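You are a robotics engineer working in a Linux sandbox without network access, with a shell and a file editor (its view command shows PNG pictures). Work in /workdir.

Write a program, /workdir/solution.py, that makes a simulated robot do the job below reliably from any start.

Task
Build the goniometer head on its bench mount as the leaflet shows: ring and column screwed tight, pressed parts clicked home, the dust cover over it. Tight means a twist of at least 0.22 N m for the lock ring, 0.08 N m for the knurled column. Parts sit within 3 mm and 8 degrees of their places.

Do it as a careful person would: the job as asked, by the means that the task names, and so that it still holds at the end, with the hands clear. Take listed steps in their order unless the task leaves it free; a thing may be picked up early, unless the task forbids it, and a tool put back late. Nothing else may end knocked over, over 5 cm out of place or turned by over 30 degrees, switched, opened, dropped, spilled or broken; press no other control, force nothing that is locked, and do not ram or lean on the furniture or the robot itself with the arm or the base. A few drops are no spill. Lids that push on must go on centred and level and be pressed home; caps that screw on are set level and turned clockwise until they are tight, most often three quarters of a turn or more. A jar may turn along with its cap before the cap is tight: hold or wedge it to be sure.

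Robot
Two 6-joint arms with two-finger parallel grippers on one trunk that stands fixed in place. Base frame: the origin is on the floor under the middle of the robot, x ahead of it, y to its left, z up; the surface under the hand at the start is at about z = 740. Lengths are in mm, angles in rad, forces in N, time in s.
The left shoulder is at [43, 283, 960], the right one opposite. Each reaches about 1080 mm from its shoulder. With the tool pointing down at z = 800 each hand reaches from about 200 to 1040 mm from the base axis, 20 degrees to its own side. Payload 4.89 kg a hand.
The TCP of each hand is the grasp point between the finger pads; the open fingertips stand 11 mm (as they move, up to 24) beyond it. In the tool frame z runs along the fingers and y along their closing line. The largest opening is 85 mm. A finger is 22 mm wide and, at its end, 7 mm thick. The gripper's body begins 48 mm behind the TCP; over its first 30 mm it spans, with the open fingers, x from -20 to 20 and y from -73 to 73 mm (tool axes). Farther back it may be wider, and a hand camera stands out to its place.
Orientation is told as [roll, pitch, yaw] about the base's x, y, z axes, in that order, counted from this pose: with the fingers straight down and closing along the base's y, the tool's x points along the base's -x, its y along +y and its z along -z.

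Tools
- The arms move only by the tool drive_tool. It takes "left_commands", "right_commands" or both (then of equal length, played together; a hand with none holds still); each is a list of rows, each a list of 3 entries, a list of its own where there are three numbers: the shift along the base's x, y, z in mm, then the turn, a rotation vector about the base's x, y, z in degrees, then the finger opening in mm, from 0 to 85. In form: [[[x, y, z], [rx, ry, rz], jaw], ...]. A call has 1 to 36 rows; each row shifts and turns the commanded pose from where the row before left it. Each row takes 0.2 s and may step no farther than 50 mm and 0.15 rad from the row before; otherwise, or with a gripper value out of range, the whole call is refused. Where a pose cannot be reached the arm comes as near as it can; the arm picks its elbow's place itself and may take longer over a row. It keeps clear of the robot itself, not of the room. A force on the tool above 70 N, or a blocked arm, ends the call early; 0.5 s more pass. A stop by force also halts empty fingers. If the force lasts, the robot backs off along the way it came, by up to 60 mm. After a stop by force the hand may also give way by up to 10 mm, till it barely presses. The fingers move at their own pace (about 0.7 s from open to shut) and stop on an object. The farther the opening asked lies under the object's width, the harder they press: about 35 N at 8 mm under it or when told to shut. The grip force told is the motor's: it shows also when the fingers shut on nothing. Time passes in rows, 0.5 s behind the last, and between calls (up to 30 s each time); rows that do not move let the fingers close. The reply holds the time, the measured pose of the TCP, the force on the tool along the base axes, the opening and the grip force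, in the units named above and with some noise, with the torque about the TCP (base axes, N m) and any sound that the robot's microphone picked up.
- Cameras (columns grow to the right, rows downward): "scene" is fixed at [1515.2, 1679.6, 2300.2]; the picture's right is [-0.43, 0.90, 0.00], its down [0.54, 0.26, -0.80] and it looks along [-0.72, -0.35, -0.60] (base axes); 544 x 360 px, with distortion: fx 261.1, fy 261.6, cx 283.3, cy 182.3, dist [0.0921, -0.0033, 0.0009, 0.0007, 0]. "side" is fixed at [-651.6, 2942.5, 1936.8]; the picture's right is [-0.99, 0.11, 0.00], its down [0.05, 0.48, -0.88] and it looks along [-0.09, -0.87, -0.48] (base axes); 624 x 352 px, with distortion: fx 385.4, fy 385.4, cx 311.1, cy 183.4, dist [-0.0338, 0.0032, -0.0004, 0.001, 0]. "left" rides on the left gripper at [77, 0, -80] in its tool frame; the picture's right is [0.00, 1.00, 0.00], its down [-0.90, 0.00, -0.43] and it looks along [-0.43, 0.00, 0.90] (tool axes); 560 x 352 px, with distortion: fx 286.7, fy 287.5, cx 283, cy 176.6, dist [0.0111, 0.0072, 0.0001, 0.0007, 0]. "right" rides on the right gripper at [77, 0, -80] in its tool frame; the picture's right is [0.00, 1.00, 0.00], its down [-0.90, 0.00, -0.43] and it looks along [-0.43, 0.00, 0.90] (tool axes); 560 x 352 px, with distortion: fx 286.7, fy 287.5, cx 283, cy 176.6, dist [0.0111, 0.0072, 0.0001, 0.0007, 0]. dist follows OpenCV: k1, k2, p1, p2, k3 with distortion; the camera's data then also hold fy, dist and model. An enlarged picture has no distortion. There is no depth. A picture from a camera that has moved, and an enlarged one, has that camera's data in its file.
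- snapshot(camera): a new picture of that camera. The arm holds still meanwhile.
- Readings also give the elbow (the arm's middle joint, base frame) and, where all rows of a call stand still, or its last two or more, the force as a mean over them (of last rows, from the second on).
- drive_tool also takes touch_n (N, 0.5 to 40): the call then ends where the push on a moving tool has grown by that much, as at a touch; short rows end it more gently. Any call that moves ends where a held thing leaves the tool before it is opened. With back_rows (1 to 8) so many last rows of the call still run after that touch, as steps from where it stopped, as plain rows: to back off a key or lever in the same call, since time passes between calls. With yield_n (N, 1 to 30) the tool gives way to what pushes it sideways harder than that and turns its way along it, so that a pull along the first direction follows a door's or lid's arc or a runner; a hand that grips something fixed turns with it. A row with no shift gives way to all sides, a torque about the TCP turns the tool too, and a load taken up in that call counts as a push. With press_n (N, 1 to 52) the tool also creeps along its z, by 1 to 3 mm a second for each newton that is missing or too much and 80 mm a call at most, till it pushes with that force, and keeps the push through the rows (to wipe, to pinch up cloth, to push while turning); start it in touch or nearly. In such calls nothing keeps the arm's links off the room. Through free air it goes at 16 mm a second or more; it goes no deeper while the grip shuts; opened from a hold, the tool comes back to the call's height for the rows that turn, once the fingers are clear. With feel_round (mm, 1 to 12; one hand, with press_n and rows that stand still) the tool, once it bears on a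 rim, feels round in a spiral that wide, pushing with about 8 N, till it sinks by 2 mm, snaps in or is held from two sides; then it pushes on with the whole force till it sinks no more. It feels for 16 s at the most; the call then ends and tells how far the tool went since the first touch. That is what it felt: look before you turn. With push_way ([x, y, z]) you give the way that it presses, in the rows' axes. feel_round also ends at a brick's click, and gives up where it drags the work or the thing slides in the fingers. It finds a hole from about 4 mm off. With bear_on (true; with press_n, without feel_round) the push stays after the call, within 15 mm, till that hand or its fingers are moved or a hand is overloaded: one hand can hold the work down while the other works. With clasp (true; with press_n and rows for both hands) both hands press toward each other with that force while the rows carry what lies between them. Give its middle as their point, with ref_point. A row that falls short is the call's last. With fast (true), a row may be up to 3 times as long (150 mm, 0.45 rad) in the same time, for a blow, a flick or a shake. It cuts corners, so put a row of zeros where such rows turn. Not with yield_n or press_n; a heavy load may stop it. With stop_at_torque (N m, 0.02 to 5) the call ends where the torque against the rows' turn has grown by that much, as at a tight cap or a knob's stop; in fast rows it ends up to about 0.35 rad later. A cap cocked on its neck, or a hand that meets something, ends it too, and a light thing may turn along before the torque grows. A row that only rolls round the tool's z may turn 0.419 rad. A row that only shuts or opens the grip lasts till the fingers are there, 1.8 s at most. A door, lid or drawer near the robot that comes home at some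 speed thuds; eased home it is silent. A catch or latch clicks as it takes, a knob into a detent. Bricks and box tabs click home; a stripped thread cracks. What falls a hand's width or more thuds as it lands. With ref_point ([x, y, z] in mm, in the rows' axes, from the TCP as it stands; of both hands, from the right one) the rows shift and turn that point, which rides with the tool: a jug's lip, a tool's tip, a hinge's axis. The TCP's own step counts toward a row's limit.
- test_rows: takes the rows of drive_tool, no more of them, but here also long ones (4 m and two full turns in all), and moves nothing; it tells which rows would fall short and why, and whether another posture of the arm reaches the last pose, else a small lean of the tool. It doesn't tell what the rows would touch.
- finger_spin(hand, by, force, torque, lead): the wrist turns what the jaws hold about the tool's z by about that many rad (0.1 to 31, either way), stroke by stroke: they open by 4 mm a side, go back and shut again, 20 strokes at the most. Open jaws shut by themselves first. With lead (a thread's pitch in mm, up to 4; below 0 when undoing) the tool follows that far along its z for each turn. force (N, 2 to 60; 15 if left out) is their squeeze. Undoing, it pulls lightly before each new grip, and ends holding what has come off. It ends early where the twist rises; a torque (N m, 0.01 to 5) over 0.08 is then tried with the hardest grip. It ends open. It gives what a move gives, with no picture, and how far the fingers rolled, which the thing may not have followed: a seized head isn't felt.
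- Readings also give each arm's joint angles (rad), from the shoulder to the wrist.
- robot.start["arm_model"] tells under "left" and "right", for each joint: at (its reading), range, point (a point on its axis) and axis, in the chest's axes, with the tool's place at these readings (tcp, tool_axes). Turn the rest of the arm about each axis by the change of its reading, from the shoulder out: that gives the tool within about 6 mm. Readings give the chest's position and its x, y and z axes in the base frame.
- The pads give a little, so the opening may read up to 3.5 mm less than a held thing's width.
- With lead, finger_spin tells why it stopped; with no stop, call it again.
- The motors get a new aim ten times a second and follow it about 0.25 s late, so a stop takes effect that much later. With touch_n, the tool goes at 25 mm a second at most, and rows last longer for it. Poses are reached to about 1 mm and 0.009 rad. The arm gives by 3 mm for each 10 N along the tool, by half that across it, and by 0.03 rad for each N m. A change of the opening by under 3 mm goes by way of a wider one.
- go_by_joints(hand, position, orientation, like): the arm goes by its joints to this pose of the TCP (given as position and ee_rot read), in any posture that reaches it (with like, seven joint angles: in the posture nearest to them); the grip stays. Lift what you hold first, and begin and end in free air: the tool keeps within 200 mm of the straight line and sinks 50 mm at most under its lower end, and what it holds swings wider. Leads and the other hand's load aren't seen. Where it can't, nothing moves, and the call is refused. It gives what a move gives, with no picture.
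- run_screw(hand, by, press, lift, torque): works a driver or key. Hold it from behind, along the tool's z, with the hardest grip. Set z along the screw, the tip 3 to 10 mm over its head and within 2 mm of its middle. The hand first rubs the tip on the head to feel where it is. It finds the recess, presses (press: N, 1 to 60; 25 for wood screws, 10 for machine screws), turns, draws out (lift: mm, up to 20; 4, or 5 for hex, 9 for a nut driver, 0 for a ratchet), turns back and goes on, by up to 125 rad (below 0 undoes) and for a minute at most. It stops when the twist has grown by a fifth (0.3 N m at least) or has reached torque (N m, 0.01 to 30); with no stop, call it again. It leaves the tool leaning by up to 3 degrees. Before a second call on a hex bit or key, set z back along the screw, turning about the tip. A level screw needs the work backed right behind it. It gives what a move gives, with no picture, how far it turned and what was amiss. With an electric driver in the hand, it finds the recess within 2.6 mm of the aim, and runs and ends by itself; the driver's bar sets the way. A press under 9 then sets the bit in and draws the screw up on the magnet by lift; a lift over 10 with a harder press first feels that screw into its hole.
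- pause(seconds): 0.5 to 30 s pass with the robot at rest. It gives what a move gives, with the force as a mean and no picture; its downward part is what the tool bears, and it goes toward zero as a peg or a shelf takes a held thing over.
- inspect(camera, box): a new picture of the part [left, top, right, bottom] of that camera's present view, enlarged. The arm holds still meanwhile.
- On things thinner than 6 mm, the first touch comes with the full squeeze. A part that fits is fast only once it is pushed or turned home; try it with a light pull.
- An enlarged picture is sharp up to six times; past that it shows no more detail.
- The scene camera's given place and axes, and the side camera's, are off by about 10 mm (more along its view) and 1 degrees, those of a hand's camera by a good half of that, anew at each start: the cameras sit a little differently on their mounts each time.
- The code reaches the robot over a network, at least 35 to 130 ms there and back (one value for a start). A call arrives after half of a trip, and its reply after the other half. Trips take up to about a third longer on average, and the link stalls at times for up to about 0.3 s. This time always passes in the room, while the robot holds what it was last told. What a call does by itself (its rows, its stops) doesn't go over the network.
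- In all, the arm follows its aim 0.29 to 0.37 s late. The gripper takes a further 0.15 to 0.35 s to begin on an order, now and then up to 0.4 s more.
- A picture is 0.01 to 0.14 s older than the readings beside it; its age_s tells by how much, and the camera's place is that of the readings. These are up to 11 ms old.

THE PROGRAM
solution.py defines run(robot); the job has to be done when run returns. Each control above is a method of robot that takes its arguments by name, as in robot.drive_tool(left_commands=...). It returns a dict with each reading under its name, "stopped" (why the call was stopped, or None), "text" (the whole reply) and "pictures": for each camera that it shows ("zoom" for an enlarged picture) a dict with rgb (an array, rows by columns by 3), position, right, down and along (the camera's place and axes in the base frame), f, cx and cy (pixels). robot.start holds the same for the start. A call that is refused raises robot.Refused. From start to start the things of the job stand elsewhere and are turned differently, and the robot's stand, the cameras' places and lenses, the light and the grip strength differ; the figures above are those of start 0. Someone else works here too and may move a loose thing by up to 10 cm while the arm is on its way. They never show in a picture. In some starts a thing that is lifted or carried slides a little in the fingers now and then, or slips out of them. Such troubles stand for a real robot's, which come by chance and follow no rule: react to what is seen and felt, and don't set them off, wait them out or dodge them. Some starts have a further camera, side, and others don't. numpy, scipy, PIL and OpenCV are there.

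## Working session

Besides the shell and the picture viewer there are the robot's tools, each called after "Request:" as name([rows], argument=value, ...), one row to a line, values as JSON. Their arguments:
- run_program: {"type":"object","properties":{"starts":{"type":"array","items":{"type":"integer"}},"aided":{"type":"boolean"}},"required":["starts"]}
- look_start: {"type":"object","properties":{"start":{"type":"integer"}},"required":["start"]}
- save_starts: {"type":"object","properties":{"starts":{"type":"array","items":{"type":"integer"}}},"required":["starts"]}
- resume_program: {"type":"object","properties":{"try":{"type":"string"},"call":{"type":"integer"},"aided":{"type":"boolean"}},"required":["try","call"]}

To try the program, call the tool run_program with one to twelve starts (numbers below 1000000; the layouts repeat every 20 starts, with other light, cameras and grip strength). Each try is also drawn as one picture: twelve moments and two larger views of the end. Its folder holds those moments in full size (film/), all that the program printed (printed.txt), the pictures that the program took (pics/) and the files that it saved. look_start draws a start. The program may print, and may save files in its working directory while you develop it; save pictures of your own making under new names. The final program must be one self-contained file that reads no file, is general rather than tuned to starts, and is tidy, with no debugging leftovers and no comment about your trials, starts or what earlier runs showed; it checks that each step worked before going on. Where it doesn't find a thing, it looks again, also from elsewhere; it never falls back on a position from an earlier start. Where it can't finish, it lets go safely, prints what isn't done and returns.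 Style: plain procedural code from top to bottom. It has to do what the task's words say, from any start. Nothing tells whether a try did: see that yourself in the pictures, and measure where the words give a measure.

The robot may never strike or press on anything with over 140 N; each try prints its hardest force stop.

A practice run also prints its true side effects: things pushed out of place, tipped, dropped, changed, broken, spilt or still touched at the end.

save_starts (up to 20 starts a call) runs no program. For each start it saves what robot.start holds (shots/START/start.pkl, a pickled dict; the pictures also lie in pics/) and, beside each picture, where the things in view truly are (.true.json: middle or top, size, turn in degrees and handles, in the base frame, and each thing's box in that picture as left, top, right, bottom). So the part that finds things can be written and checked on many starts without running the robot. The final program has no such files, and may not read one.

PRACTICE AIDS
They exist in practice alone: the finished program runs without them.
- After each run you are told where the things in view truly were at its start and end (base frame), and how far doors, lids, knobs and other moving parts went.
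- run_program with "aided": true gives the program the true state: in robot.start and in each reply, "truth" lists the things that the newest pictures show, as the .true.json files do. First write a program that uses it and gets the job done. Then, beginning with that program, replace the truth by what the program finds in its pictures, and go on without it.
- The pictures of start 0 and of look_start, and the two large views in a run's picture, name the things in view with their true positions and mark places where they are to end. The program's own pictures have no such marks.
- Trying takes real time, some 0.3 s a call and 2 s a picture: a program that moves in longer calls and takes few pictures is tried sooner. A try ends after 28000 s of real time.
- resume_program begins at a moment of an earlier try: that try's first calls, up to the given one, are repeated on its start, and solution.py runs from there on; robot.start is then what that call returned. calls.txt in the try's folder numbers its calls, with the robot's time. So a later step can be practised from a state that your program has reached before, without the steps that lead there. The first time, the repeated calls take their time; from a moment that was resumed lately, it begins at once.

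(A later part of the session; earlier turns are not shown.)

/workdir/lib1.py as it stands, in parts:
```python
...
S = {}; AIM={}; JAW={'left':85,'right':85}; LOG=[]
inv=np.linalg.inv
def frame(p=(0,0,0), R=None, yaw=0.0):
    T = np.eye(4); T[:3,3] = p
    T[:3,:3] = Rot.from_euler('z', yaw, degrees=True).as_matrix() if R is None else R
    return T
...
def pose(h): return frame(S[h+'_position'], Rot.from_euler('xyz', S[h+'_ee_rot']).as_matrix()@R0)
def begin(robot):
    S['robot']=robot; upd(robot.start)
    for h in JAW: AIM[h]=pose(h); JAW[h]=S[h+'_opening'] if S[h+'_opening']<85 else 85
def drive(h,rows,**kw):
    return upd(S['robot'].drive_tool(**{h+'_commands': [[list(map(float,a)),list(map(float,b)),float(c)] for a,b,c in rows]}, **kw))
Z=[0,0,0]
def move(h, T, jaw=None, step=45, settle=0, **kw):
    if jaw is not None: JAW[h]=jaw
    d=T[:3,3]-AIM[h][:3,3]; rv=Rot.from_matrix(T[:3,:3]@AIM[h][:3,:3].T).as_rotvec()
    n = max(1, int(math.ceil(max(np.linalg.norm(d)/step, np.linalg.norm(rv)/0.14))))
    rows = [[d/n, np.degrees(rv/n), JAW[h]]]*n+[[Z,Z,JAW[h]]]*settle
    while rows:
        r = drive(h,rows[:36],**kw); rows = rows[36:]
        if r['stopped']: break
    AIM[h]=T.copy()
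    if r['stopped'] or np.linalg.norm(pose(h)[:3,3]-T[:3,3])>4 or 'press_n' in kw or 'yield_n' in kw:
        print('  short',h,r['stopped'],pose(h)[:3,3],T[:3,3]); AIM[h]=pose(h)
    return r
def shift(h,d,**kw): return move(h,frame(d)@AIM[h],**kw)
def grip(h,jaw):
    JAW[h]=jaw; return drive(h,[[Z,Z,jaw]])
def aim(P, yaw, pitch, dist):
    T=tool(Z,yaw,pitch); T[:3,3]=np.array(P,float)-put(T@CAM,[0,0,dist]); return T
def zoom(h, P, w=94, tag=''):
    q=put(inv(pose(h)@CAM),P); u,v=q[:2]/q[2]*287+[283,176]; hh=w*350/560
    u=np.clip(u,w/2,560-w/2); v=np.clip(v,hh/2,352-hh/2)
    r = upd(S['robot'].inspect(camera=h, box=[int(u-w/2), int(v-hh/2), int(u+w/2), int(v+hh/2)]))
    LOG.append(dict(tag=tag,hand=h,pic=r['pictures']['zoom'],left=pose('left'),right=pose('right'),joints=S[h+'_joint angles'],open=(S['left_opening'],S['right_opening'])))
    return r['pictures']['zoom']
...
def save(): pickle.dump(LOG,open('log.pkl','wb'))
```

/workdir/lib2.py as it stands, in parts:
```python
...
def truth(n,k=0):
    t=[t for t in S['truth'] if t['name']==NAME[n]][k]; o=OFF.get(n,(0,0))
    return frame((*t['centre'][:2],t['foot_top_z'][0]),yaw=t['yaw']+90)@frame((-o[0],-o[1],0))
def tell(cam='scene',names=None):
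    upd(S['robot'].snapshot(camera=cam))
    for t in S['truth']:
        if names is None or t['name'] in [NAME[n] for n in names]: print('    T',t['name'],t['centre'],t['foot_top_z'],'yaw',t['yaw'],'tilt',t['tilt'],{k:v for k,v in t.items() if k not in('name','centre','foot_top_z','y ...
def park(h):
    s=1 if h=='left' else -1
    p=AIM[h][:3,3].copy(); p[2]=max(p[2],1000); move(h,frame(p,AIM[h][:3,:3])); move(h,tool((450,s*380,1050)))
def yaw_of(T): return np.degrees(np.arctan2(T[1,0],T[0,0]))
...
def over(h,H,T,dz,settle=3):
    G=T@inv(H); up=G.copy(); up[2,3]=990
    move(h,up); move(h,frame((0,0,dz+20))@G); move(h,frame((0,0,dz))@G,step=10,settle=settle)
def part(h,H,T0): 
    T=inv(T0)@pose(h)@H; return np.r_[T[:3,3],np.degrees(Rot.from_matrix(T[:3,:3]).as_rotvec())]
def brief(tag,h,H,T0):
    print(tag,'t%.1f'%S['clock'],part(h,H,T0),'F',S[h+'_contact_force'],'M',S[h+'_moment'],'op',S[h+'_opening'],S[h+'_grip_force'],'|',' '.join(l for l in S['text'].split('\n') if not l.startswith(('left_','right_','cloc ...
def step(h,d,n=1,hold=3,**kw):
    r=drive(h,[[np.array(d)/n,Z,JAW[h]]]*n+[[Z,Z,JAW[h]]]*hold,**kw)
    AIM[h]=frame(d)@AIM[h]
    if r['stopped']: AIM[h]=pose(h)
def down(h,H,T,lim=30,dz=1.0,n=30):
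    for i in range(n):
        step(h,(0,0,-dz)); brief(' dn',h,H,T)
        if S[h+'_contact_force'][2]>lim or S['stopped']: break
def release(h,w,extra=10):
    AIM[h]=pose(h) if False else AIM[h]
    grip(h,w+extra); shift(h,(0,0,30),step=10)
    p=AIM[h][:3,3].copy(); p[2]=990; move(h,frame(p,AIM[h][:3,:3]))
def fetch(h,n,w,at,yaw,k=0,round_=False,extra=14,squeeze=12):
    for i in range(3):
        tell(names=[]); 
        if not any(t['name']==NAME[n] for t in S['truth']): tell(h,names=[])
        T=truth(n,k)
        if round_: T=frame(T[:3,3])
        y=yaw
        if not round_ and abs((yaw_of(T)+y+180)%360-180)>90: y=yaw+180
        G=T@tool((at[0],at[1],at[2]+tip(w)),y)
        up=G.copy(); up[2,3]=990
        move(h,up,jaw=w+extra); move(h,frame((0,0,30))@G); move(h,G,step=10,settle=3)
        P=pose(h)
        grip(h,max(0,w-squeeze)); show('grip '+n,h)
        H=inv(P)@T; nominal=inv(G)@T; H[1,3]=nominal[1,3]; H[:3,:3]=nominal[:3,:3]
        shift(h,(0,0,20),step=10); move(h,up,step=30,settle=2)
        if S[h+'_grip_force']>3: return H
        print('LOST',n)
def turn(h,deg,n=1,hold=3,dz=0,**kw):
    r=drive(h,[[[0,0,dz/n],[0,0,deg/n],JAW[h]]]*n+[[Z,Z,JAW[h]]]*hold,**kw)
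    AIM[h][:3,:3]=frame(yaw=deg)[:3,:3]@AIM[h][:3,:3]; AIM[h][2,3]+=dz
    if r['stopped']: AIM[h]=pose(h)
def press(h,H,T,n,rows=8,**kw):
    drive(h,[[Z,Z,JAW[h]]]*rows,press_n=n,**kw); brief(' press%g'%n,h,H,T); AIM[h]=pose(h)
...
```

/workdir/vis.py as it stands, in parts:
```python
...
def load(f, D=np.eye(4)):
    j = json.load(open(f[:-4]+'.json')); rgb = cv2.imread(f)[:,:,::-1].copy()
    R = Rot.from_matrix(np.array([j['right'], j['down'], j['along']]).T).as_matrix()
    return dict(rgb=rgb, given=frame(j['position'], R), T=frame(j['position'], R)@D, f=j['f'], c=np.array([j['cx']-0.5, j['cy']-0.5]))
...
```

```bash
cd /workdir && cat > short.sh <<'EOF'
#!/bin/bash
sed -e 's/stopped in row [0-9]* ([a-z]* hand): //; s/the force on the tool changed by as much as was asked.*/TOUCH/; s/; the commanded pose.*//; s/  */ /g; s/, / /g' "$@" | grep -v 'short left TOUCH\|short right TOUCH\|T bench' | cut -c1-210
EOF
chmod +x short.sh; ./short.sh runs/011_start39/printed.txt | head -110
```

```text
grip base left 10.7 [720.6 38.3 779.6] [0.0 0.003 -1.518] F [-0.3 0.2 0.2] M [0.01 -0.06 -0.03] op 25.9 33.5 | 
over t22.6 [-0.73 -1.58 8.6 0. -0.11 0.24] F [-0.2 0.4 -0.4] M [0.04 -0.01 0.01] op 25.9 34.4 | 
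 touch t24.0 [-0.53 -1.08 5.2 0. -0.11 0.24] F [0.3 -0.7 -1.5] M [-0.02 0.0 -0.02] op 25.9 34.2 | TOUCH
 press12 t26.3 [-0.13 -0.32 0.1 0.11 -0.11 0.24] F [-0.1 5.4 10.8] M [0.09 0.16 0.0] op 25.9 33.9 | 
 unload t27.7 [-0.03 -0.38 0.1 0. -0.11 0.24] F [-0.7 1.7 5.5] M [0.07 0.05 0.0] op 25.9 33.9 | 
 unload t29.2 [-0.03 -0.38 0.1 0. -0.11 0.24] F [0.0 1.1 2.7] M [0.03 0.09 -0.03] op 25.9 33.8 | 
 short left None [619.8 -29.5 841.1] [619.68 -28.74 846.49]
 T head base [620.0 -30.0 795.0] [780.0 810.0] yaw -90.0 tilt 0 {}
grip ring left 42.1 [713.6 264.5 772.9] [0.005 0.004 -0.003] F [0.7 -0.7 0.7] M [0.03 -0.01 -0.01] op 49.7 33.2 | 
 touch t53.6 [-0.4 -0.16 4.3 0.11 -0. -0.23] F [-0.3 -1.0 -2.3] M [0.05 -0.05 0.01] op 49.7 33.2 | TOUCH
spin t120.9 [ -1.42 -0.45 2.4 0.63 -1.62 -179.9 ] F [-0.1 -0.1 0.1] M [0.0 -0.02 -0.01] op 74.1 0.0 | fingers rolled: 18.85 strokes: 7
 T head base [619.0 -30.0 795.0] [780.0 810.0] yaw -90.0 tilt 0 {}
 T lock ring [620.0 -30.0 783.0] [775.0 792.0] yaw -10.0 tilt 0 {}
undo t123.9 [ -1.47 -0.46 2.49 0.81 -1.61 -179.5 ] F [2.1 0.6 -1.2] M [-0.03 -0.02 -0.03] op 49.4 33.8 | 
undo t125.3 [ -1.41 -0.46 2.49 1. -1.5 -178.13] F [0.3 0.9 1.0] M [0.01 0.07 0.0] op 49.4 33.5 | 
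undo t126.8 [ -1.4 -0.48 2.49 1.01 -1.48 -177.1 ] F [0.2 -2.2 -0.7] M [0.07 -0.07 -0.01] op 49.4 33.7 | 
undo t128.2 [ -1.51 -0.54 2.5 0.23 -1.58 -176.06] F [-0.1 1.8 0.6] M [0.01 0.04 0.0] op 49.4 33.3 | 
undo t129.7 [ -1.51 -0.56 2.5 0.24 -1.57 -175.2 ] F [0.2 -0.2 -1.0] M [0.04 0.01 0.02] op 49.4 33.7 | 
undo t131.2 [ -1.5 -0.56 2.5 0.25 -1.47 -174.17] F [1.2 0.0 0.6] M [-0.04 -0.06 -0.04] op 49.4 33.5 | 
undo t132.6 [ -1.49 -0.59 2.5 0.26 -1.46 -173.2 ] F [-1.6 0.0 0.4] M [-0.01 0.02 -0.02] op 49.4 34.2 | 
undo t134.1 [ -1.48 -0.51 2.5 0.27 -1.45 -172.28] F [-0.4 -0.2 0.5] M [0.0 -0.01 -0.02] op 49.4 33.6 | 
undo t135.5 [ -1.46 -0.56 2.6 0.29 -1.53 -171.31] F [0.7 -0.8 -0.3] M [-0.07 -0.06 -0.06] op 49.8 33.5 | 
undo t137.0 [ -1.4 -0.67 2.6 0.47 -1.5 -170.28] F [-0.2 1.3 0.5] M [-0.26 -0.01 0.0] op 49.7 34.2 | 
redo t140.0 [ -1.54 -0.25 2.5 -0.23 1.46 165.12] F [-0.4 0.1 -0.1] M [-0.32 0.08 -0.01] op 49.7 33.8 | 
 T head base [619.0 -30.0 795.0] [780.0 810.0] yaw -90.0 tilt 0 {}
 T lock ring [620.0 -30.0 783.0] [775.0 792.0] yaw -25.0 tilt 0 {}
grip rail left 154.6 [619.3 191.1 773.9] [-0.007 -0.005 -0.601] F [0.8 -0.1 0.5] M [0.0 0.01 -0.02] op 30.1 34.2 | 
 touch t166.1 [-0.93 -0.13 7.19 -0. -0.11 -0.39] F [0.4 0.0 0.3] M [0.02 -0.04 0.01] op 30.1 34.3 | TOUCH
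 press22 t168.4 [-0.66 -0.98 5.49 -0.12 -0.29 -0.27] F [-0.6 0.1 23.1] M [0.04 0.13 0.03] op 14.2 34.1 | heard: snap
 unload t169.8 [-0.76 -0.93 5.58 -0.23 -0.52 -0.27] F [2.0 -1.7 8.4] M [0.02 0.03 0.02] op 14.2 33.6 | 
 unload t171.3 [-0.81 -0.78 5.59 -0.12 -0.4 -0.27] F [4.4 -2.5 1.1] M [-0.12 -0.18 -0.04] op 14.2 33.5 | 
 unload t172.7 [-0.64 -0.9 5.59 0.06 -0.11 -0.33] F [0.9 -0.1 2.4] M [-0.04 -0.05 0.01] op 14.2 34.0 | 
 short left None [619. -32.5 863.7] [620.07 -33.52 875.18]
 T rail plate [619.0 -26.0 811.0] [804.0 818.0] yaw -90.0 tilt 0 {}
grip lower left 186.3 [511.5 218.9 771.5] [0.002 -0.005 -0.798] F [0.6 -1.1 0.7] M [-0.01 -0.04 0.0] op 50.1 33.1 | 
 touch t198.3 [ 0.13 0.25 0.08 -0.11 0.17 0.13] F [0.5 -0.6 0.4] M [0.03 -0.01 -0.03] op 50.1 33.0 | TOUCH
on t199.8 [-0.07 33. 0.88 -0. 0.17 0.13] F [0.9 0.1 -0.4] M [0.02 -0.01 -0.01] op 50.1 33.4 | 
in t202.2 [ 0.11 -1.16 0.28 0.34 0.23 0.18] F [0.8 3.5 -0.1] M [0.13 0.0 0.0] op 50.1 33.7 | 
 unload t203.7 [ 0.21 -1.2 0.38 0.23 0.23 0.18] F [-0.2 2.4 0.1] M [0.1 0.02 0.02] op 50.1 33.4 | 
 T lower slide [615.0 -31.0 821.0] [811.0 830.0] yaw -90.0 tilt 0 {}
grip pin left 215.2 [498.6 -106.3 783.4] [0.0 -0.005 0.002] F [0.2 -0.5 -0.4] M [-0.01 0.0 0.01] op 12.1 34.0 | 
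over t224.7 [-0.83 -0.09 8.91 -0.11 -0.11 0.01] F [0.4 0.2 -0.4] M [0.0 0.01 0.02] op 11.6 33.9 | 
 touch t226.3 [-0.63 -0.19 4.61 -0.11 -0.11 0.01] F [0.4 -0.8 -1.4] M [0.01 0.01 0.0] op 11.6 33.5 | TOUCH
 dn t227.7 [-0.63 -0.09 4.61 -0.11 -0.11 0.01] F [-0.3 1.0 -0.5] M [0.03 -0.02 -0.01] op 11.6 34.0 | 
 dn t229.2 [-0.63 -0.19 4.31 -0.11 -0.11 0.01] F [-0.5 0.7 1.8] M [0.0 0.02 0.0] op 11.6 34.0 | 
 dn t230.6 [-0.63 -0.19 4.11 -0.11 -0.11 0.01] F [-1.0 -0.1 4.1] M [-0.02 -0.03 0.05] op 11.6 34.1 | 
 dn t232.1 [-0.68 -0.29 3.41 -0.11 -0.17 0.01] F [-1.2 2.7 5.5] M [0.1 0.06 0.0] op 11.6 34.3 | 
 dn t233.5 [-0.6 -0.29 3. -0.11 -0.29 0.01] F [-2.1 3.0 7.0] M [0.11 0.05 -0.02] op 11.6 33.9 | 
 dn t235.0 [-0.73 -0.29 2.51 -0.11 -0.11 0.01] F [-1.5 0.7 8.5] M [0.02 0.06 -0.01] op 11.6 34.3 | 
 dn t236.4 [-0.74 -0.39 0.7 -0.11 -0.23 0.01] F [-1.5 2.2 6.0] M [0.09 0.05 0.02] op 11.6 34.0 | heard: snap
 dn t237.9 [-0.73 -0.39 0.21 -0.11 -0.11 0.01] F [-1.3 1.5 6.6] M [0.03 -0.02 0.01] op 11.6 34.0 | 
 dn t239.3 [-0.71 -0.29 0.02 -0.11 -0. 0.01] F [-0.9 0.5 9.3] M [0.0 0.06 0.0] op 11.6 33.4 | 
 dn t240.8 [-0.71 -0.39 -0.08 -0.11 -0. 0.01] F [-1.4 1.8 10.9] M [0.0 0.1 -0.02] op 11.6 34.3 | 
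 dn t242.2 [-0.71 -0.49 -0.08 -0.11 -0. 0.01] F [-1.6 2.1 13.4] M [0.0 0.07 -0.02] op 11.6 34.3 | 
 dn t243.7 [-0.71 -0.63 -0.18 -0.17 -0. 0.01] F [-3.1 3.1 15.1] M [0.01 0.1 0.01] op 11.6 33.7 | 
 dn t245.2 [-0.71 -0.73 -0.28 -0.17 -0. 0.01] F [-3.7 1.8 17.8] M [0.01 0.1 0.0] op 11.6 33.5 | 
 dn t246.6 [-0.71 -0.93 0.02 -0.17 -0. 0.01] F [-3.1 3.3 20.2] M [0.03 0.14 -0.01] op 11.6 33.6 | 
 dn t248.0 [-0.8 -0.93 0.03 -0.17 0.11 0.01] F [-3.5 3.0 19.4] M [-0.02 0.11 -0.01] op 11.6 33.6 | 
 dn t249.5 [-0.9 -1.13 -0.07 -0.17 0.11 0.01] F [-3.7 2.7 20.9] M [0.01 0.14 -0.02] op 11.6 33.6 | 
 dn t250.9 [-1.44 -1.13 -1.06 -0.17 0.17 0.01] F [-3.4 2.2 22.7] M [-0.03 0.14 -0.03] op 11.6 33.0 | 
 unload t252.5 [-1.24 -1. -0.96 -0.4 0.17 0.01] F [1.5 -1.2 7.7] M [-0.06 -0.03 0.0] op 11.6 34.0 | 
 unload t253.9 [-1.31 -0.89 -0.88 -0.11 -0. 0.01] F [0.0 -1.0 3.4] M [-0.05 0.0 -0.03] op 11.6 34.0 | 
 unload t255.4 [-1.31 -0.89 -0.88 -0.11 -0. 0.01] F [0.0 -0.3 3.2] M [-0.09 -0.01 -0.02] op 11.6 33.8 | 
 unload t256.8 [-1.31 -0.89 -0.78 -0.11 -0. 0.01] F [-0.5 0.8 0.2] M [-0.06 0.01 0.02] op 11.6 33.8 | 
 up t258.3 [-2.1 -0.79 0.33 -0.11 0.11 0.01] F [0.6 -2.0 -3.5] M [-0.08 0.01 0.01] op 11.6 33.6 | 
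 up t259.7 [-1.6 -0.69 0.33 -0.11 0.11 0.01] F [0.1 -3.4 -4.7] M [-0.16 -0.01 -0.03] op 11.6 34.0 | 
 up t261.2 [-1.71 -0.69 2.42 -0.11 -0. 0.01] F [-0.7 -1.0 -6.2] M [-0.03 0.02 -0.01] op 11.6 34.3 | 
 up t262.6 [-1.01 -0.97 5.92 -0.23 -0. 0.01] F [0.5 -0.6 1.5] M [-0.06 -0.06 -0.02] op 11.6 33.9 | heard: pop
 dn t264.1 [-1.11 -0.79 4.42 -0.11 -0. 0.01] F [0.5 -0.3 1.8] M [-0.05 -0.02 0.02] op 11.6 33.6 | 
 dn t265.6 [-1.01 -0.73 3.82 -0.29 -0. 0.13] F [1.8 -0.1 3.2] M [0.01 -0.08 0.01] op 11.6 33.6 | 
 dn t267.0 [-1.11 -0.97 2.92 -0.23 -0. 0.01] F [-0.4 -0.2 5.0] M [-0.04 -0.02 -0.02] op 11.6 33.8 | 
 T lower slide [616.0 -30.0 821.0] [811.0 830.0] yaw -93.0 tilt 0 {}
 T stop pin [621.0 -9.0 824.0] [809.0 839.0] yaw 12.0 tilt 2 {}
 T stop pin [542.0 -96.0 763.0] [748.0 778.0] yaw -38.0 tilt 0 {}
grip upper left 278.3 [597.4 -120.7 774.6] [0.0 -0.007 1.1] F [0.2 0.0 -0.3] M [-0.01 0.02 0.0] op 29.9 33.9 | 
FLIP
 short left None [582.4 -55.9 990.9] [573.84 -30. 990. ]
 short left None [582.2 -55.2 989.9] [573.84 -30. 872.31]
 short left None [582.9 -53.7 986.8] [573.84 -30. 852.31]
 short left None [592. -26.6 933.8] [573.84 -30. 847.31]
 touch t295.8 [ 15.24 -5.14 84.58 -3.83 0.98 -32.11] F [0.8 -0.2 0.0] M [-0.03 0.01 -0.03] op 29.9 33.9 | 
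on t297.4 [-17.76 -5.14 84.58 -3.83 0.98 -32.11] F [0.3 0.2 0.1] M [-0.03 0.02 -0.01] op 29.9 33.7 | 
in t299.5 [ 8.17 -6.22 85.15 -3.8 1.07 -31.59] F [0.1 0.1 -0.5] M [-0.01 -0.01 0.0] op 29.9 34.0 | 
in t305.3 [ 15.93 -9.99 85.35 -3.8 1.07 -31.59] F [-0.6 -0.5 -0.9] M [-0.01 0.03 -0.03] op 0.0 27.5 | 
 T upper slide [619.0 -127.0 758.0] [748.0 768.0] yaw -63.0 tilt 0 {}
 T stop pin [621.0 -9.0 824.0] [809.0 839.0] yaw 12.0 tilt 0 {}
 T stop pin [542.0 -96.0 763.0] [748.0 778.0] yaw -38.0 tilt 0 {}
grip pin left 318.5 [536.1 -97.7 790.9] [-0.004 0.0 0.014] F [0.2 0.6 0.2] M [0.01 -0.05 0.01] op 12.1 33.6 | 
over t325.8 [-0.37 -1.39 9.31 -0.23 -0. 0.8 ] F [-0.3 -0.2 0.0] M [0.0 -0.02 0.03] op 12.1 34.0 | 
 touch t327.3 [-0.47 -2.19 6.01 -0.23 -0. 0.8 ] F [0.0 -0.2 2.0] M [0.01 -0.04 -0.01] op 12.1 34.0 | TOUCH
 press20 t329.6 [ 0.93 -2.51 4.65 -0.4 -0.4 0.8 ] F [-2.1 -0.2 19.0] M [-0.01 -0.03 0.01] op 11.7 33.5 | 
 unload t331.0 [-0.09 -1.94 4.52 -0.57 -0.12 0.8 ] F [0.3 -0.2 7.9] M [-0.02 -0.07 -0.05] op 11.7 33.6 | 
 unload t332.5 [ 0.13 -1.72 4.71 -0.4 -0. 0.8 ] F [0.6 -0.5 4.7] M [0.02 -0.04 0.05] op 11.7 33.4 | 
 unload t333.9 [ 0.33 -1.52 4.91 -0.4 -0. 0.8 ] F [0.8 1.3 3.9] M [0.02 -0.04 -0.01] op 11.7 33.7 | 
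 unload t335.4 [ 0.43 -1.62 5.61 -0.4 -0. 0.8 ] F [0.4 -0.1 0.3] M [0.05 -0.05 0.0] op 11.7 33.9 | 
 short left None [592.6 -32.3 895.3] [593.14 -32.24 905.05]
 T upper slide [619.0 -127.0 758.0] [748.0 768.0] yaw -63.0 tilt 0 {}
 T stop pin [619.0 -9.0 824.0] [809.0 839.0] yaw 16.0 tilt 1 {}
 T stop pin [598.0 -31.0 838.0] [823.0 853.0] yaw -35.0 tilt 2 {}
 short left None [ 663.2 -224. 989.6] [ 690. -292. 990.]
 short left None [ 668.9 -239.6 945.6] [ 690. -292. 815.98]
 short left None [ 672.5 -250.3 906.8] [ 690. -292. 785.98]
grip column left 345.8 [672.6 -250.3 906.9] [-0.011 -0.007 -0.002] F [0.1 -0.5 0.3] M [0.02 0.05 -0.01] op 0.2 27.5 | 
 short left None [ 671.9 -249.7 918.4] [ 672.5 -250.3 926.8]
 short left None [ 671.7 -249.6 920.2] [ 690. -292. 990.]
over t352.6 [ 0.21 0.4 11.1 0.12 -0.23 0.29] F [0.5 -0.1 0.5] M [0.02 -0.01 -0.03] op 0.2 27.9 | 
 touch t354.5 [ 0.31 0.5 0.2 0.12 -0.23 0.29] F [0.1 -0.2 -0.1] M [0.0 -0.03 0.02] op 0.2 27.4 | 
 dn t356.1 [ 0.31 0.4 -0.6 0.12 -0.23 0.29] F [0.5 0.1 0.1] M [0.0 0.03 0.01] op 0.2 27.4 | 
 dn t357.6 [ 0.31 0.6 -1.8 0.12 -0.23 0.29] F [0.4 0.1 0.5] M [0.01 -0.02 0.01] op 0.2 27.6 | 
 dn t359.0 [ 0.11 0.6 -3.8 0.12 -0.23 0.29] F [-0.7 -0.1 0.0] M [0.04 0.02 -0.02] op 0.2 27.2 | 
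```

```bash
cd /workdir && for k in 59 79; do echo == $k; ./short.sh runs/011_start$k/printed.txt | grep -v '^undo\|unload' | head -29; done
```

```text
== 59
grip base left 11.2 [722.3 37.4 777.9] [-0.004 0.002 -1.517] F [-0.5 0.0 0.1] M [0.0 0.01 -0.04] op 25.8 22.0 | 
over t23.8 [0.3 0.07 7.09 0.17 0. 0.01] F [0.6 0.2 -1.4] M [0.01 0.01 0.01] op 25.8 21.4 | 
 touch t25.3 [-0.1 0.57 3.59 0.17 0. 0.01] F [0.8 0.0 -1.5] M [0.05 0.0 0.04] op 25.8 22.0 | TOUCH
 press12 t27.7 [-0.24 0.47 -0.01 0.17 -0.11 0.13] F [-0.2 3.2 12.3] M [0.02 0.11 -0.01] op 25.8 21.7 | 
 short left None [619.8 -30. 838.9] [619.63 -27.41 844.87]
 short left None [623.4 -29.3 992.5] [619.8 -30. 990. ]
 T head base [620.0 -30.0 795.0] [780.0 810.0] yaw -90.0 tilt 0 {}
 short left None [709.9 266.8 987.2] [715. 265. 990.]
grip ring left 44.3 [715.0 265.1 774.8] [-0.001 -0.002 0.0] F [0.1 0.1 -0.2] M [0.0 -0.01 -0.02] op 49.9 21.3 | 
 touch t56.9 [ 0.3 0.15 4. -0.11 -0.11 -0. ] F [-0.1 1.1 -0.6] M [0.01 -0.01 -0.03] op 49.6 21.3 | TOUCH
spin t125.9 [ -0.5 0.24 2. -0.18 0.81 -179.62] F [-0.1 -0.6 -0.3] M [-0.02 0.03 0.01] op 74.5 0.0 | fingers rolled: 18.85 strokes: 7
 T head base [620.0 -30.0 795.0] [780.0 810.0] yaw -90.0 tilt 0 {}
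 T lock ring [620.0 -30.0 783.0] [775.0 792.0] yaw -9.0 tilt 0 {}
redo t146.6 [ -0.36 0.26 2. 0.15 -0.78 165.3 ] F [-1.0 4.3 1.4] M [-0.05 0.04 0.01] op 49.7 21.8 | 
 T head base [620.0 -30.0 795.0] [780.0 810.0] yaw -90.0 tilt 0 {}
 T lock ring [620.0 -30.0 783.0] [775.0 792.0] yaw -24.0 tilt 0 {}
grip rail left 162.1 [621.6 190.1 772.1] [0.002 0.004 -0.599] F [-1.0 -0.2 0.4] M [0.0 0.03 0.01] op 30.0 21.7 | 
 short left None [624. -27.5 853.3] [620. -29.65 857. ]
 touch t174.7 [-2.45 -0.78 8.1 0.17 -0.11 -0.1 ] F [0.9 -0.4 1.4] M [-0.02 -0.06 0.0] op 30.0 21.8 | TOUCH
 press22 t177.1 [-0.14 -1.4 0.3 -0.12 -0.63 -0.1 ] F [0.9 0.1 20.5] M [-0.01 0.04 0.0] op 30.0 22.3 | heard: snap
 short left None [618.5 -30.9 857.5] [620.5 -31.36 868.92]
 short left None [615. -30.4 992.9] [618.5 -30.9 990. ]
 T rail plate [620.0 -26.0 811.0] [804.0 818.0] yaw -90.0 tilt 0 {}
 short left None [514.3 219.6 797.6] [512. 219. 801.2]
grip lower left 197.8 [511.5 217.7 772.7] [-0.002 0.002 -0.806] F [0.1 0.5 0.5] M [-0.03 0.03 -0.04] op 50.1 21.5 | 
 short left None [617.3 1.2 862.4] [615. 3.53 858.51]
 touch t210.4 [-1.48 0.89 2.02 0. -0.29 0.18] F [0.2 0.4 0.5] M [0.02 0.02 0.02] op 50.1 21.8 | TOUCH
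on t212.0 [-1.48 33.89 2.12 0. -0.29 0.18] F [-0.5 0.4 0.7] M [-0.02 -0.01 0.01] op 50.1 21.6 | 
in t213.4 [-0.48 29.52 2.51 0.29 -0.29 0.3 ] F [0.5 1.4 0.0] M [0.05 -0.01 0.01] op 50.1 22.1 | TOUCH
== 79
grip base left 11.1 [720.0 38.6 779.8] [-0.002 0.003 -1.517] F [1.1 -0.4 0.7] M [-0.03 0.02 0.01] op 25.7 41.3 | 
over t23.3 [ 0.37 0.62 9.8 0.11 0.23 -0.1 ] F [0.2 1.0 -1.8] M [0.02 0.02 0.0] op 25.7 41.0 | 
 touch t25.4 [-0.04 0.82 0.3 0.11 -0.11 -0.1 ] F [-0.1 -0.7 1.0] M [-0.01 -0.02 0.01] op 25.7 40.7 | TOUCH
 press12 t27.7 [ 0.06 0.6 0.2 -0.11 -0.11 -0.1 ] F [0.1 2.8 10.0] M [-0.05 0.11 -0.06] op 25.7 40.9 | 
 short left None [618.9 -30.6 839.9] [619.73 -28.48 846.17]
 T head base [620.0 -30.0 795.0] [780.0 810.0] yaw -90.0 tilt 0 {}
 short left None [716.4 269.8 991.2] [715. 265. 990.]
 short left None [710.3 261.2 806.6] [715. 265. 803.7]
 short left None [718. 263.8 771. ] [715. 265. 773.7]
grip ring left 44.0 [718.1 264.2 771.3] [0.002 0.0 -0.005] F [0.3 -0.6 -0.2] M [0.04 -0.03 0.05] op 49.7 40.3 | 
 short left None [627.4 -23.9 988.4] [623.01 -30. 990. ]
 short left None [618.4 -35.2 856.1] [623.01 -30. 855. ]
 touch t57.6 [ 0.09 0.42 4.2 0. 0. -0.29] F [-0.2 0.2 -2.8] M [-0.02 0.01 -0.01] op 49.7 39.9 | TOUCH
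spin t125.1 [ 2.74 0.31 2.08 0.63 0.72 179.91] F [-0.2 0.5 -0.3] M [0.0 0.0 -0.02] op 74.0 0.1 | fingers rolled: 18.85 strokes: 7
 T head base [620.0 -30.0 795.0] [780.0 810.0] yaw -90.0 tilt 0 {}
 T lock ring [620.0 -30.0 783.0] [775.0 792.0] yaw -10.0 tilt 0 {}
redo t144.5 [ 2.66 -0.37 2.17 0.82 0.48 165.13] F [-0.2 0.3 2.1] M [0.52 -0.09 -0.04] op 49.1 40.5 | 
 T head base [620.0 -30.0 795.0] [780.0 810.0] yaw -90.0 tilt 0 {}
 T lock ring [620.0 -30.0 783.0] [775.0 792.0] yaw -25.0 tilt 0 {}
 short left None [619. 185.9 800.9] [620.85 189.8 803. ]
grip rail left 159.8 [621.0 192.8 773.9] [0.0 -0.003 -0.592] F [0.2 0.7 -0.4] M [0.04 -0.03 0.0] op 30.0 41.0 | 
 short left None [617.7 -27.3 863.5] [620. -31.45 858.7 ]
 touch t171.6 [ 1.9 -1.1 5.99 -0.11 0. -0.1 ] F [-0.1 -1.0 0.8] M [-0.01 -0.03 -0.02] op 30.0 41.1 | TOUCH
 press22 t173.8 [ 2.4 -1.35 5.4 0. 0. -0.1 ] F [-3.6 2.6 21.6] M [0.13 0.19 0.0] op 30.0 40.7 | 
 short left None [621.6 -31.7 861.6] [621.86 -32.41 871.58]
 short left None [620.3 -32.9 985. ] [621.6 -31.7 990. ]
 T rail plate [620.0 -25.0 812.0] [805.0 819.0] yaw -90.0 tilt 0 {}
 short left None [514.7 218.6 808.4] [512. 219. 801.2]
grip lower left 189.9 [511.7 218.2 770.0] [0.004 0.004 -0.808] F [0.4 0.6 0.1] M [-0.02 -0.04 0.0] op 50.0 41.1 | 
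```

```bash
cd /workdir && python3 - <<'EOF'
import pickle,numpy as np
s=pickle.load(open('shots/0/start.pkl','rb'))
for j in s['arm_model']['left'] if isinstance(s['arm_model']['left'],list) else s['arm_model']['left'].items(): print(j)
print([k for k in s])
EOF
python3 - <<'EOF'
import re
s=open('/workdir/lib1.py').read()
a=s.index('def move('); b=s.index('def shift(')
s=s[:a]+'''def move(h, T, jaw=None, step=45, settle=0, again=True, **kw):
    if jaw is not None: JAW[h]=jaw
    d=T[:3,3]-AIM[h][:3,3]; rv=Rot.from_matrix(T[:3,:3]@AIM[h][:3,:3].T).as_rotvec()
    n = max(1, int(math.ceil(max(np.linalg.norm(d)/step, np.linalg.norm(rv)/0.14))))
    rows = [[d/n, np.degrees(rv/n), JAW[h]]]*n+[[Z,Z,JAW[h]]]*settle
    while rows:
        r = drive(h,rows[:36],**kw); rows = rows[36:]
        if r['stopped'] or 'out of reach' in r['text']: break
    AIM[h]=T.copy()
    if r['stopped'] or 'out of reach' in r['text']:
        if 'touch_n' not in kw: print('  short',h,r['stopped'],pose(h)[:3,3],T[:3,3])
        AIM[h]=pose(h)
    elif settle>=3 and again and np.linalg.norm(pose(h)[:3,3]-T[:3,3])>1.8:
        AIM[h]=pose(h); return move(h,T,settle=settle,again=False)
    return r
def home_in(h,T,tol=0.4):
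    for i in range(6):
        e=T[:3,3]-pose(h)[:3,3]
        if np.hypot(e[0],e[1])<tol: break
        drive(h,[[e*[0.8,0.8,0],Z,JAW[h]]]+[[Z,Z,JAW[h]]]*2); AIM[h][:2,3]+=e[:2]*0.8
    print('   home_in',i,T[:3,3]-pose(h)[:3,3])
'''+s[b:]
s=s.replace("def frame(","_LOG=open('log.txt','w')\ndef print(*a): _LOG.write(' '.join(map(str,a))+'\\n'); _LOG.flush()\ndef frame(",1)
open('/workdir/lib1.py','w').write(s)
s=open('/workdir/lib2.py').read()
s=s.replace("step=10,settle=settle)","step=10,settle=settle); home_in(h,frame((0,0,dz))@G)")
s=s.replace("if not round_ and abs((yaw_of(T)+y+180)%360-180)>90: y=yaw+180","if not round_ and abs((yaw_of(T)+y+180)%360-180)>90:\n            if n=='upper': T=T@frame(yaw=180)\n            else: y=yaw+180")
open('/workdir/lib2.py','w').write(s)
EOF
cat > e1.py <<'EOF'
def touch(h,H,T,dz,f=3):
    move(h,frame((0,0,dz-(pose(h)@H)[2,3]+T[2,3]))@AIM[h],step=2,touch_n=f); brief(' touch',h,H,T)
def mountframe(n='mount'):
    tell(names=[n]); T=truth(n); T[2,3]=748; return T
def unload(h,H,T):
    for i in range(4):
        F=np.array(S[h+'_contact_force'])
        if np.linalg.norm(F)<3: break
        step(h,F*[0.15,0.15,0.45]); brief(' unload',h,H,T)
def roll(h,a,per,jaw,dz=0,**kw):
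    n=max(1,int(math.ceil(abs(a)/per))); j=S[h+'_joint angles'][6]
    r=drive(h,[[[0,0,dz/n],[0,0,-np.degrees(a/n)],jaw]]*n,**kw); JAW[h]=jaw
    return S[h+'_joint angles'][6]-j
def spin(h,H,T,w,n,stop,fast,name):
    total=0
    for k in range(n):
        grip(h,w+7); roll(h,-2.9-S[h+'_joint angles'][6],0.41,w+7); grip(h,0); brief(' regrip',h,H,T)
        a=min(5.8,max(0,fast-total))
        if a>0.1: total+=roll(h,a,0.41,0,dz=-a/6.28,stop_at_torque=stop); brief(' fast %.2f'%total,h,H,T)
        if a<5.7 and not S['stopped']: total+=roll(h,min(3.5,5.8-a),0.1,0,stop_at_torque=stop); brief(' slow %.2f'%total,h,H,T)
        st=S['stopped']; tell(names=[name])
        if st: break
    AIM[h]=pose(h)
def run(robot):
    begin(robot); park('right'); h='left'
    H=fetch(h,'base',26,(0,0,8),90,squeeze=26)
    T=mountframe()@frame((0,0,32))
    over(h,H,T,9); brief('over',h,H,T); touch(h,H,T,-1); press(h,H,T,12); unload(h,H,T)
    release(h,26); tell(names=['base'])
    H=fetch(h,'ring',50,(0,0,5),0,round_=True,squeeze=50)
    T=mountframe()@frame((0,0,26))
    over(h,H,T,38); move(h,frame((0,0,-29))@AIM[h],step=8); touch(h,H,T,0); step(h,(0,0,-1))
    spin(h,H,T,50,8,0.12,23,'ring')
    for i in range(14):
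        turn(h,-2,hold=1); m=[]
        for j in range(3): drive(h,[[Z,Z,0]]); m.append(S[h+'_moment'][2])
        print('  tight',part(h,H,T)[5],m)
    tell(names=['ring','mount'])
    release(h,50,12)
    H=fetch(h,'rail',30,(0,0,1),90,squeeze=30)
    T=mountframe('base')@frame((0,0,56))
    over(h,H,T,9); touch(h,H,T,-1); press(h,H,T,18); unload(h,H,T)
    release(h,30); tell(names=['rail'])
    H=fetch(h,'lower',50,(-5,0,2.5),90,squeeze=50)
    T=mountframe('base')@frame((0,0,63),yaw=yaw_of(truth('rail'))-yaw_of(truth('base')))
    over(h,H,T@frame((0,33,0)),3); touch(h,H,T@frame((0,33,0)),-2,2); step(h,(0,0,0.3)); brief('on',h,H,T)
    move(h,frame(-T[:3,1]*36)@AIM[h],step=4,touch_n=6); brief('in',h,H,T); unload(h,H,T)
    release(h,50); tell(names=['lower'])
    H=fetch(h,'pin',12,(5,0,19),0,k=0,round_=True,squeeze=12)
    T=mountframe('base')@frame(yaw=yaw_of(truth('rail'))-yaw_of(truth('base')))@frame((0,21.5,57),yaw=90)
    over(h,H,T,9); brief('over',h,H,T); zoom(h,T[:3,3],140); touch(h,H,T,-1); press(h,H,T,14); unload(h,H,T)
    release(h,12,8); tell(names=['pin','lower'])
    H=fetch(h,'upper',30,(-11,0,2.5),0,squeeze=30)
    T=mountframe('base')@frame((0,0,75),yaw=yaw_of(truth('rail'))-yaw_of(truth('base')))
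    over(h,H,T@frame((-33,0,0)),3); zoom(h,T[:3,3],200); touch(h,H,T@frame((-33,0,0)),-2,2); step(h,(0,0,0.3)); brief('on',h,H,T)
    move(h,frame(T[:3,0]*25)@AIM[h],step=4,touch_n=6); brief('in',h,H,T)
    grip(h,36); step(h,-T[:3,0]*8); grip(h,0); H=H@frame((8,0,0))
    move(h,frame(T[:3,0]*11)@AIM[h],step=2,touch_n=6); brief('in',h,H,T); unload(h,H,T); zoom(h,T[:3,3],200)
    release(h,30,6); tell(names=['upper','pin'])
    k=[i for i,t in enumerate(t for t in S['truth'] if t['name']=='stop pin') if t['centre'][2]<790][0]
    H=fetch(h,'pin',12,(-5,0,19),0,k=k,round_=True,squeeze=12)
    T=mountframe('base')@frame(yaw=yaw_of(truth('rail'))-yaw_of(truth('base')))@frame((-21.5,0,69))
    over(h,H,T,9); brief('over',h,H,T); zoom(h,T[:3,3],140); touch(h,H,T,-1); press(h,H,T,14,feel_round=3); unload(h,H,T)
    release(h,12,8); tell(names=['pin','upper'])
    park(h); h='right'
    H=fetch(h,'column',22,(0,0,14),0,round_=True,squeeze=22)
    T=mountframe('upper')@frame((0,0,87)); T=frame(T[:3,3])
    over(h,H,T,11); brief('over',h,H,T); touch(h,H,T,0); down(h,H,T,3); zoom(h,T[:3,3],140)
    spin(h,H,T,22,12,0.06,100,'column')
    for i in range(14):
        turn(h,-3,hold=1); m=[]
        for j in range(3): drive(h,[[Z,Z,0]]); m.append(S[h+'_moment'][2])
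        print('  tight',part(h,H,T)[5],m,S['text'].split('\n')[-1][:40] if 'heard' in S['text'] else '')
        if i%4==1: tell(names=['column','rail'])
    AIM[h]=pose(h); release(h,22,10)
    H=fetch(h,'cup',18,(0,0,2),0,round_=True,squeeze=18)
    T=mountframe('column')@frame((0,0,111)); T=frame(T[:3,3])
    over(h,H,T,9); brief('over',h,H,T); touch(h,H,T,-1); down(h,H,T,18); zoom(h,T[:3,3],140); unload(h,H,T)
    release(h,18,8); tell(names=['cup']); zoom(h,T[:3,3],94)
    H=fetch(h,'sample',12,(0,0,6),0,round_=True,squeeze=12)
    T=mountframe('cup')@frame((0,0,125)); T=frame(T[:3,3])
    over(h,H,T,3); brief('over',h,H,T); zoom(h,T[:3,3],140); touch(h,H,T,-6); down(h,H,T,12); zoom(h,T[:3,3],140); unload(h,H,T)
    step(h,(0,0,1.5)); brief('up',h,H,T); step(h,(0,0,1.5)); brief('up',h,H,T); step(h,(0,0,-3)); brief('dn',h,H,T)
    release(h,12,8); tell(names=['sample','cup']); zoom(h,T[:3,3],94)
    for y,p in ((0,0),(0,-30),(90,0),(-90,0)): move(h,aim(T[:3,3]-[0,0,40],y,p,260),settle=3,jaw=85); zoom(h,T[:3,3]-[0,0,40],200,'all')
    print(robot.test_rows(right_commands=[[[400,0,0],Z,50],[[0,400,0],Z,50]]))
    print(robot.test_rows(right_commands=[[[0,0,10],Z,50]]))
    save()
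EOF
cat lib1.py lib2.py e1.py > solution.py
```

```text
('at', [0.12392, 0.29636, 0.0, 1.45159, 1.74812, 1.5708, 0.12374])
('range', [[-2.96706, 2.96706], [-1.65806, 1.95477], [0.0, 0.0], [0.03491, 2.86234], [-1.15192, 4.76475], [-2.96706, 2.96706], [-3.05433, 3.05433]])
('point', [[60.0, 420.0, 0.0], [43.0, 283.1, 0.0], [43.0, 283.1, 0.0], [182.3, 397.7, 406.5], [565.2, 350.0, 337.4], [549.5, 224.0, 337.4], [648.7, 211.7, 237.4]])
('axis', [[0.0, 0.0, -1.0], [0.1236, 0.9923, 0.0], [0.0, 0.0, 0.0], [0.1236, 0.9923, 0.0], [-0.1236, -0.9923, 0.0], [0.9923, -0.1236, 0.0001], [-0.0001, 0.0001, 1.0]])
('slides', [False, False, False, False, False, False, False])
('tcp', [648.8, 211.6, 95.4])
('tool_axes', [[-1.0, 0.0001, -0.0001], [0.0001, 1.0, -0.0001], [0.0001, -0.0001, -1.0]])
['stopped', 'text', 'clock', 'left_position', 'left_ee_rot', 'left_contact_force', 'left_moment', 'left_opening', 'left_grip_force', 'left_joint angles', 'left_elbow', 'right_position', 'right_ee_rot', 'right_contact_force', 'right_moment', 'right_opening', 'right_grip_force', 'right_joint angles', 'right_elbow', 'chest position', 'chest axes', 'pictures', 'arm_model']
```

Request:
run_program(starts=[39,59,79], aided=true)

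```text
start 39: the program ran to its end; ended at 610 s after 472 calls; force stops 0; side effects: none; picture: runs/012_start39/film.png
truly, at the start (base frame, mm): head base middle [721.0, 39.0, 763.0], turned 93.0 degrees; lower slide middle [512.0, 219.0, 757.0], turned 134.0 degrees; upper slide middle [591.0, -132.0, 758.0], turned 153.0 degrees; orange sample pin middle [570.0, -280.0, 771.0], turned -90.0 degrees; dust cover middle [728.0, -172.0, 828.0], turned 118.0 degrees; lock ring middle [715.0, 265.0, 756.0], turned -11.0 degrees; rail plate middle [625.0, 187.0, 755.0], turned 146.0 degrees; stop pin middle [494.0, -105.0, 755.0], turned -75.0 degrees; stop pin middle [542.0, -96.0, 763.0], turned -38.0 degrees; knurled column middle [690.0, -292.0, 763.0], turned 30.0 degrees; pin cup middle [768.0, -53.0, 755.0], turned 123.0 degrees; bench mount middle [620.0, -30.0, 767.0], turned -90.0 degrees; goniometer head board middle [640.0, -30.0, 752.0], turned -90.0 degrees; goniometer head leaflet middle [904.0, -48.0, 873.0], turned -92.0 degrees
truly, at the end (base frame, mm): head base middle [613.0, -45.0, 795.0], turned -95.0 degrees; lower slide middle [609.0, -45.0, 821.0], turned -95.0 degrees; upper slide middle [601.0, -44.0, 833.0], turned 83.0 degrees; orange sample pin middle [601.0, -44.0, 880.0], turned -90.0 degrees; dust cover middle [728.0, -173.0, 828.0], turned 118.0 degrees; lock ring middle [613.0, -45.0, 785.0], turned -16.0 degrees; rail plate middle [613.0, -41.0, 811.0], turned -95.0 degrees; stop pin middle [615.0, -24.0, 820.0], turned 11.0 degrees; stop pin middle [541.0, -39.0, 754.0], turned -84.0 degrees; knurled column middle [601.0, -44.0, 850.0], turned 24.0 degrees; pin cup middle [601.0, -44.0, 866.0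], turned 123.0 degrees; bench mount middle [613.0, -45.0, 767.0], turned -92.0 degrees; goniometer head board middle [640.0, -31.0, 752.0], turned -90.0 degrees; goniometer head leaflet middle [904.0, -48.0, 873.0], turned -92.0 degrees; teal t-shirt middle [379.0, 722.0, 764.0]; laundry basket middle [485.0, 725.0, 785.0], turned 0.0 degrees
truly, parts that move: brown carton back wall turns from 90 (shut) to 0 (open) degrees: 178 at the start, 178 to 178 on the way, 178 at the end; brown carton back top flap turns from 90 (shut) to 0 (open) degrees: 0 at the start, 0 to 0 on the way, 0 at the end; brown carton left wall turns from 90 (shut) to 0 (open) degrees: 2 at the start, 2 to 2 on the way, 2 at the end

start 59: the program ran to its end; ended at 636 s after 461 calls; force stops 0; side effects: none; picture: runs/012_start59/film.png
truly, at the start (base frame, mm): head base middle [721.0, 39.0, 763.0], turned 93.0 degrees; lower slide middle [512.0, 219.0, 757.0], turned 134.0 degrees; upper slide middle [591.0, -132.0, 758.0], turned 153.0 degrees; orange sample pin middle [570.0, -280.0, 771.0], turned -90.0 degrees; dust cover middle [728.0, -172.0, 828.0], turned 118.0 degrees; lock ring middle [715.0, 265.0, 756.0], turned -11.0 degrees; rail plate middle [625.0, 187.0, 755.0], turned 146.0 degrees; knurled column middle [690.0, -292.0, 763.0], turned 30.0 degrees; pin cup middle [768.0, -53.0, 755.0], turned 123.0 degrees; bench mount middle [620.0, -30.0, 767.0], turned -90.0 degrees; goniometer head board middle [640.0, -30.0, 752.0], turned -90.0 degrees; goniometer head leaflet middle [904.0, -48.0, 873.0], turned -92.0 degrees
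truly, at the end (base frame, mm): head base middle [613.0, -43.0, 795.0], turned -95.0 degrees; lower slide middle [609.0, -43.0, 821.0], turned -96.0 degrees; upper slide middle [613.0, -43.0, 833.0], turned 83.0 degrees; orange sample pin middle [613.0, -42.0, 880.0], turned -90.0 degrees; dust cover middle [728.0, -173.0, 828.0], turned 118.0 degrees; lock ring middle [613.0, -44.0, 785.0], turned -13.0 degrees; rail plate middle [613.0, -39.0, 811.0], turned -95.0 degrees; stop pin middle [615.0, -22.0, 820.0], turned 9.0 degrees; stop pin middle [589.0, -51.0, 833.0], turned -34.0 degrees; knurled column middle [613.0, -43.0, 850.0], turned 28.0 degrees; pin cup middle [613.0, -43.0, 866.0], turned 124.0 degrees; bench mount middle [613.0, -44.0, 767.0], turned -92.0 degrees; goniometer head board middle [640.0, -31.0, 752.0], turned -90.0 degrees; goniometer head leaflet middle [904.0, -48.0, 873.0], turned -92.0 degrees
truly, parts that move: brown carton back top flap turns from 90 (shut) to 0 (open) degrees: 0 at the start, 0 to 0 on the way, 0 at the end; brown carton front top flap turns from 90 (shut) to 0 (open) degrees: 0 at the start, 0 to 0 on the way, 0 at the end; brown carton left top flap turns from 90 (shut) to 0 (open) degrees: 0 at the start, 0 to 0 on the way, 0 at the end

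start 79: the program ran to its end; ended at 612 s after 467 calls; force stops 0; side effects: none; picture: runs/012_start79/film.png
truly, at the start (base frame, mm): head base middle [721.0, 39.0, 763.0], turned 93.0 degrees; lower slide middle [512.0, 219.0, 757.0], turned 134.0 degrees; upper slide middle [591.0, -132.0, 758.0], turned 153.0 degrees; orange sample pin middle [570.0, -280.0, 771.0], turned -90.0 degrees; dust cover middle [728.0, -172.0, 828.0], turned 118.0 degrees; lock ring middle [715.0, 265.0, 756.0], turned -11.0 degrees; rail plate middle [625.0, 187.0, 755.0], turned 146.0 degrees; stop pin middle [494.0, -105.0, 755.0], turned -75.0 degrees; stop pin middle [542.0, -96.0, 763.0], turned -38.0 degrees; knurled column middle [690.0, -292.0, 763.0], turned 30.0 degrees; pin cup middle [768.0, -53.0, 755.0], turned 123.0 degrees; bench mount middle [620.0, -30.0, 767.0], turned -90.0 degrees; goniometer head board middle [640.0, -30.0, 752.0], turned -90.0 degrees
truly, at the end (base frame, mm): head base middle [613.0, -45.0, 795.0], turned -94.0 degrees; lower slide middle [609.0, -45.0, 821.0], turned -93.0 degrees; upper slide middle [613.0, -45.0, 833.0], turned 87.0 degrees; orange sample pin middle [612.0, -45.0, 880.0], turned -90.0 degrees; dust cover middle [727.0, -173.0, 828.0], turned 118.0 degrees; lock ring middle [613.0, -45.0, 785.0], turned -16.0 degrees; rail plate middle [613.0, -41.0, 811.0], turned -93.0 degrees; stop pin middle [614.0, -23.0, 820.0], turned 12.0 degrees; stop pin middle [591.0, -43.0, 833.0], turned -42.0 degrees; knurled column middle [613.0, -45.0, 850.0], turned 132.0 degrees; pin cup middle [613.0, -45.0, 867.0], turned 124.0 degrees; bench mount middle [613.0, -45.0, 767.0], turned -91.0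 degrees; goniometer head board middle [639.0, -31.0, 752.0], turned -90.0 degrees; goniometer head leaflet middle [904.0, -48.0, 873.0], turned -92.0 degrees; laundry basket middle [485.0, 725.0, 785.0], turned 0.0 degrees; teal t-shirt middle [378.0, 722.0, 764.0]
truly, parts that move: brown carton left top flap turns from 90 (shut) to 0 (open) degrees: 0 at the start, 0 to 0 on the way, 0 at the end
```

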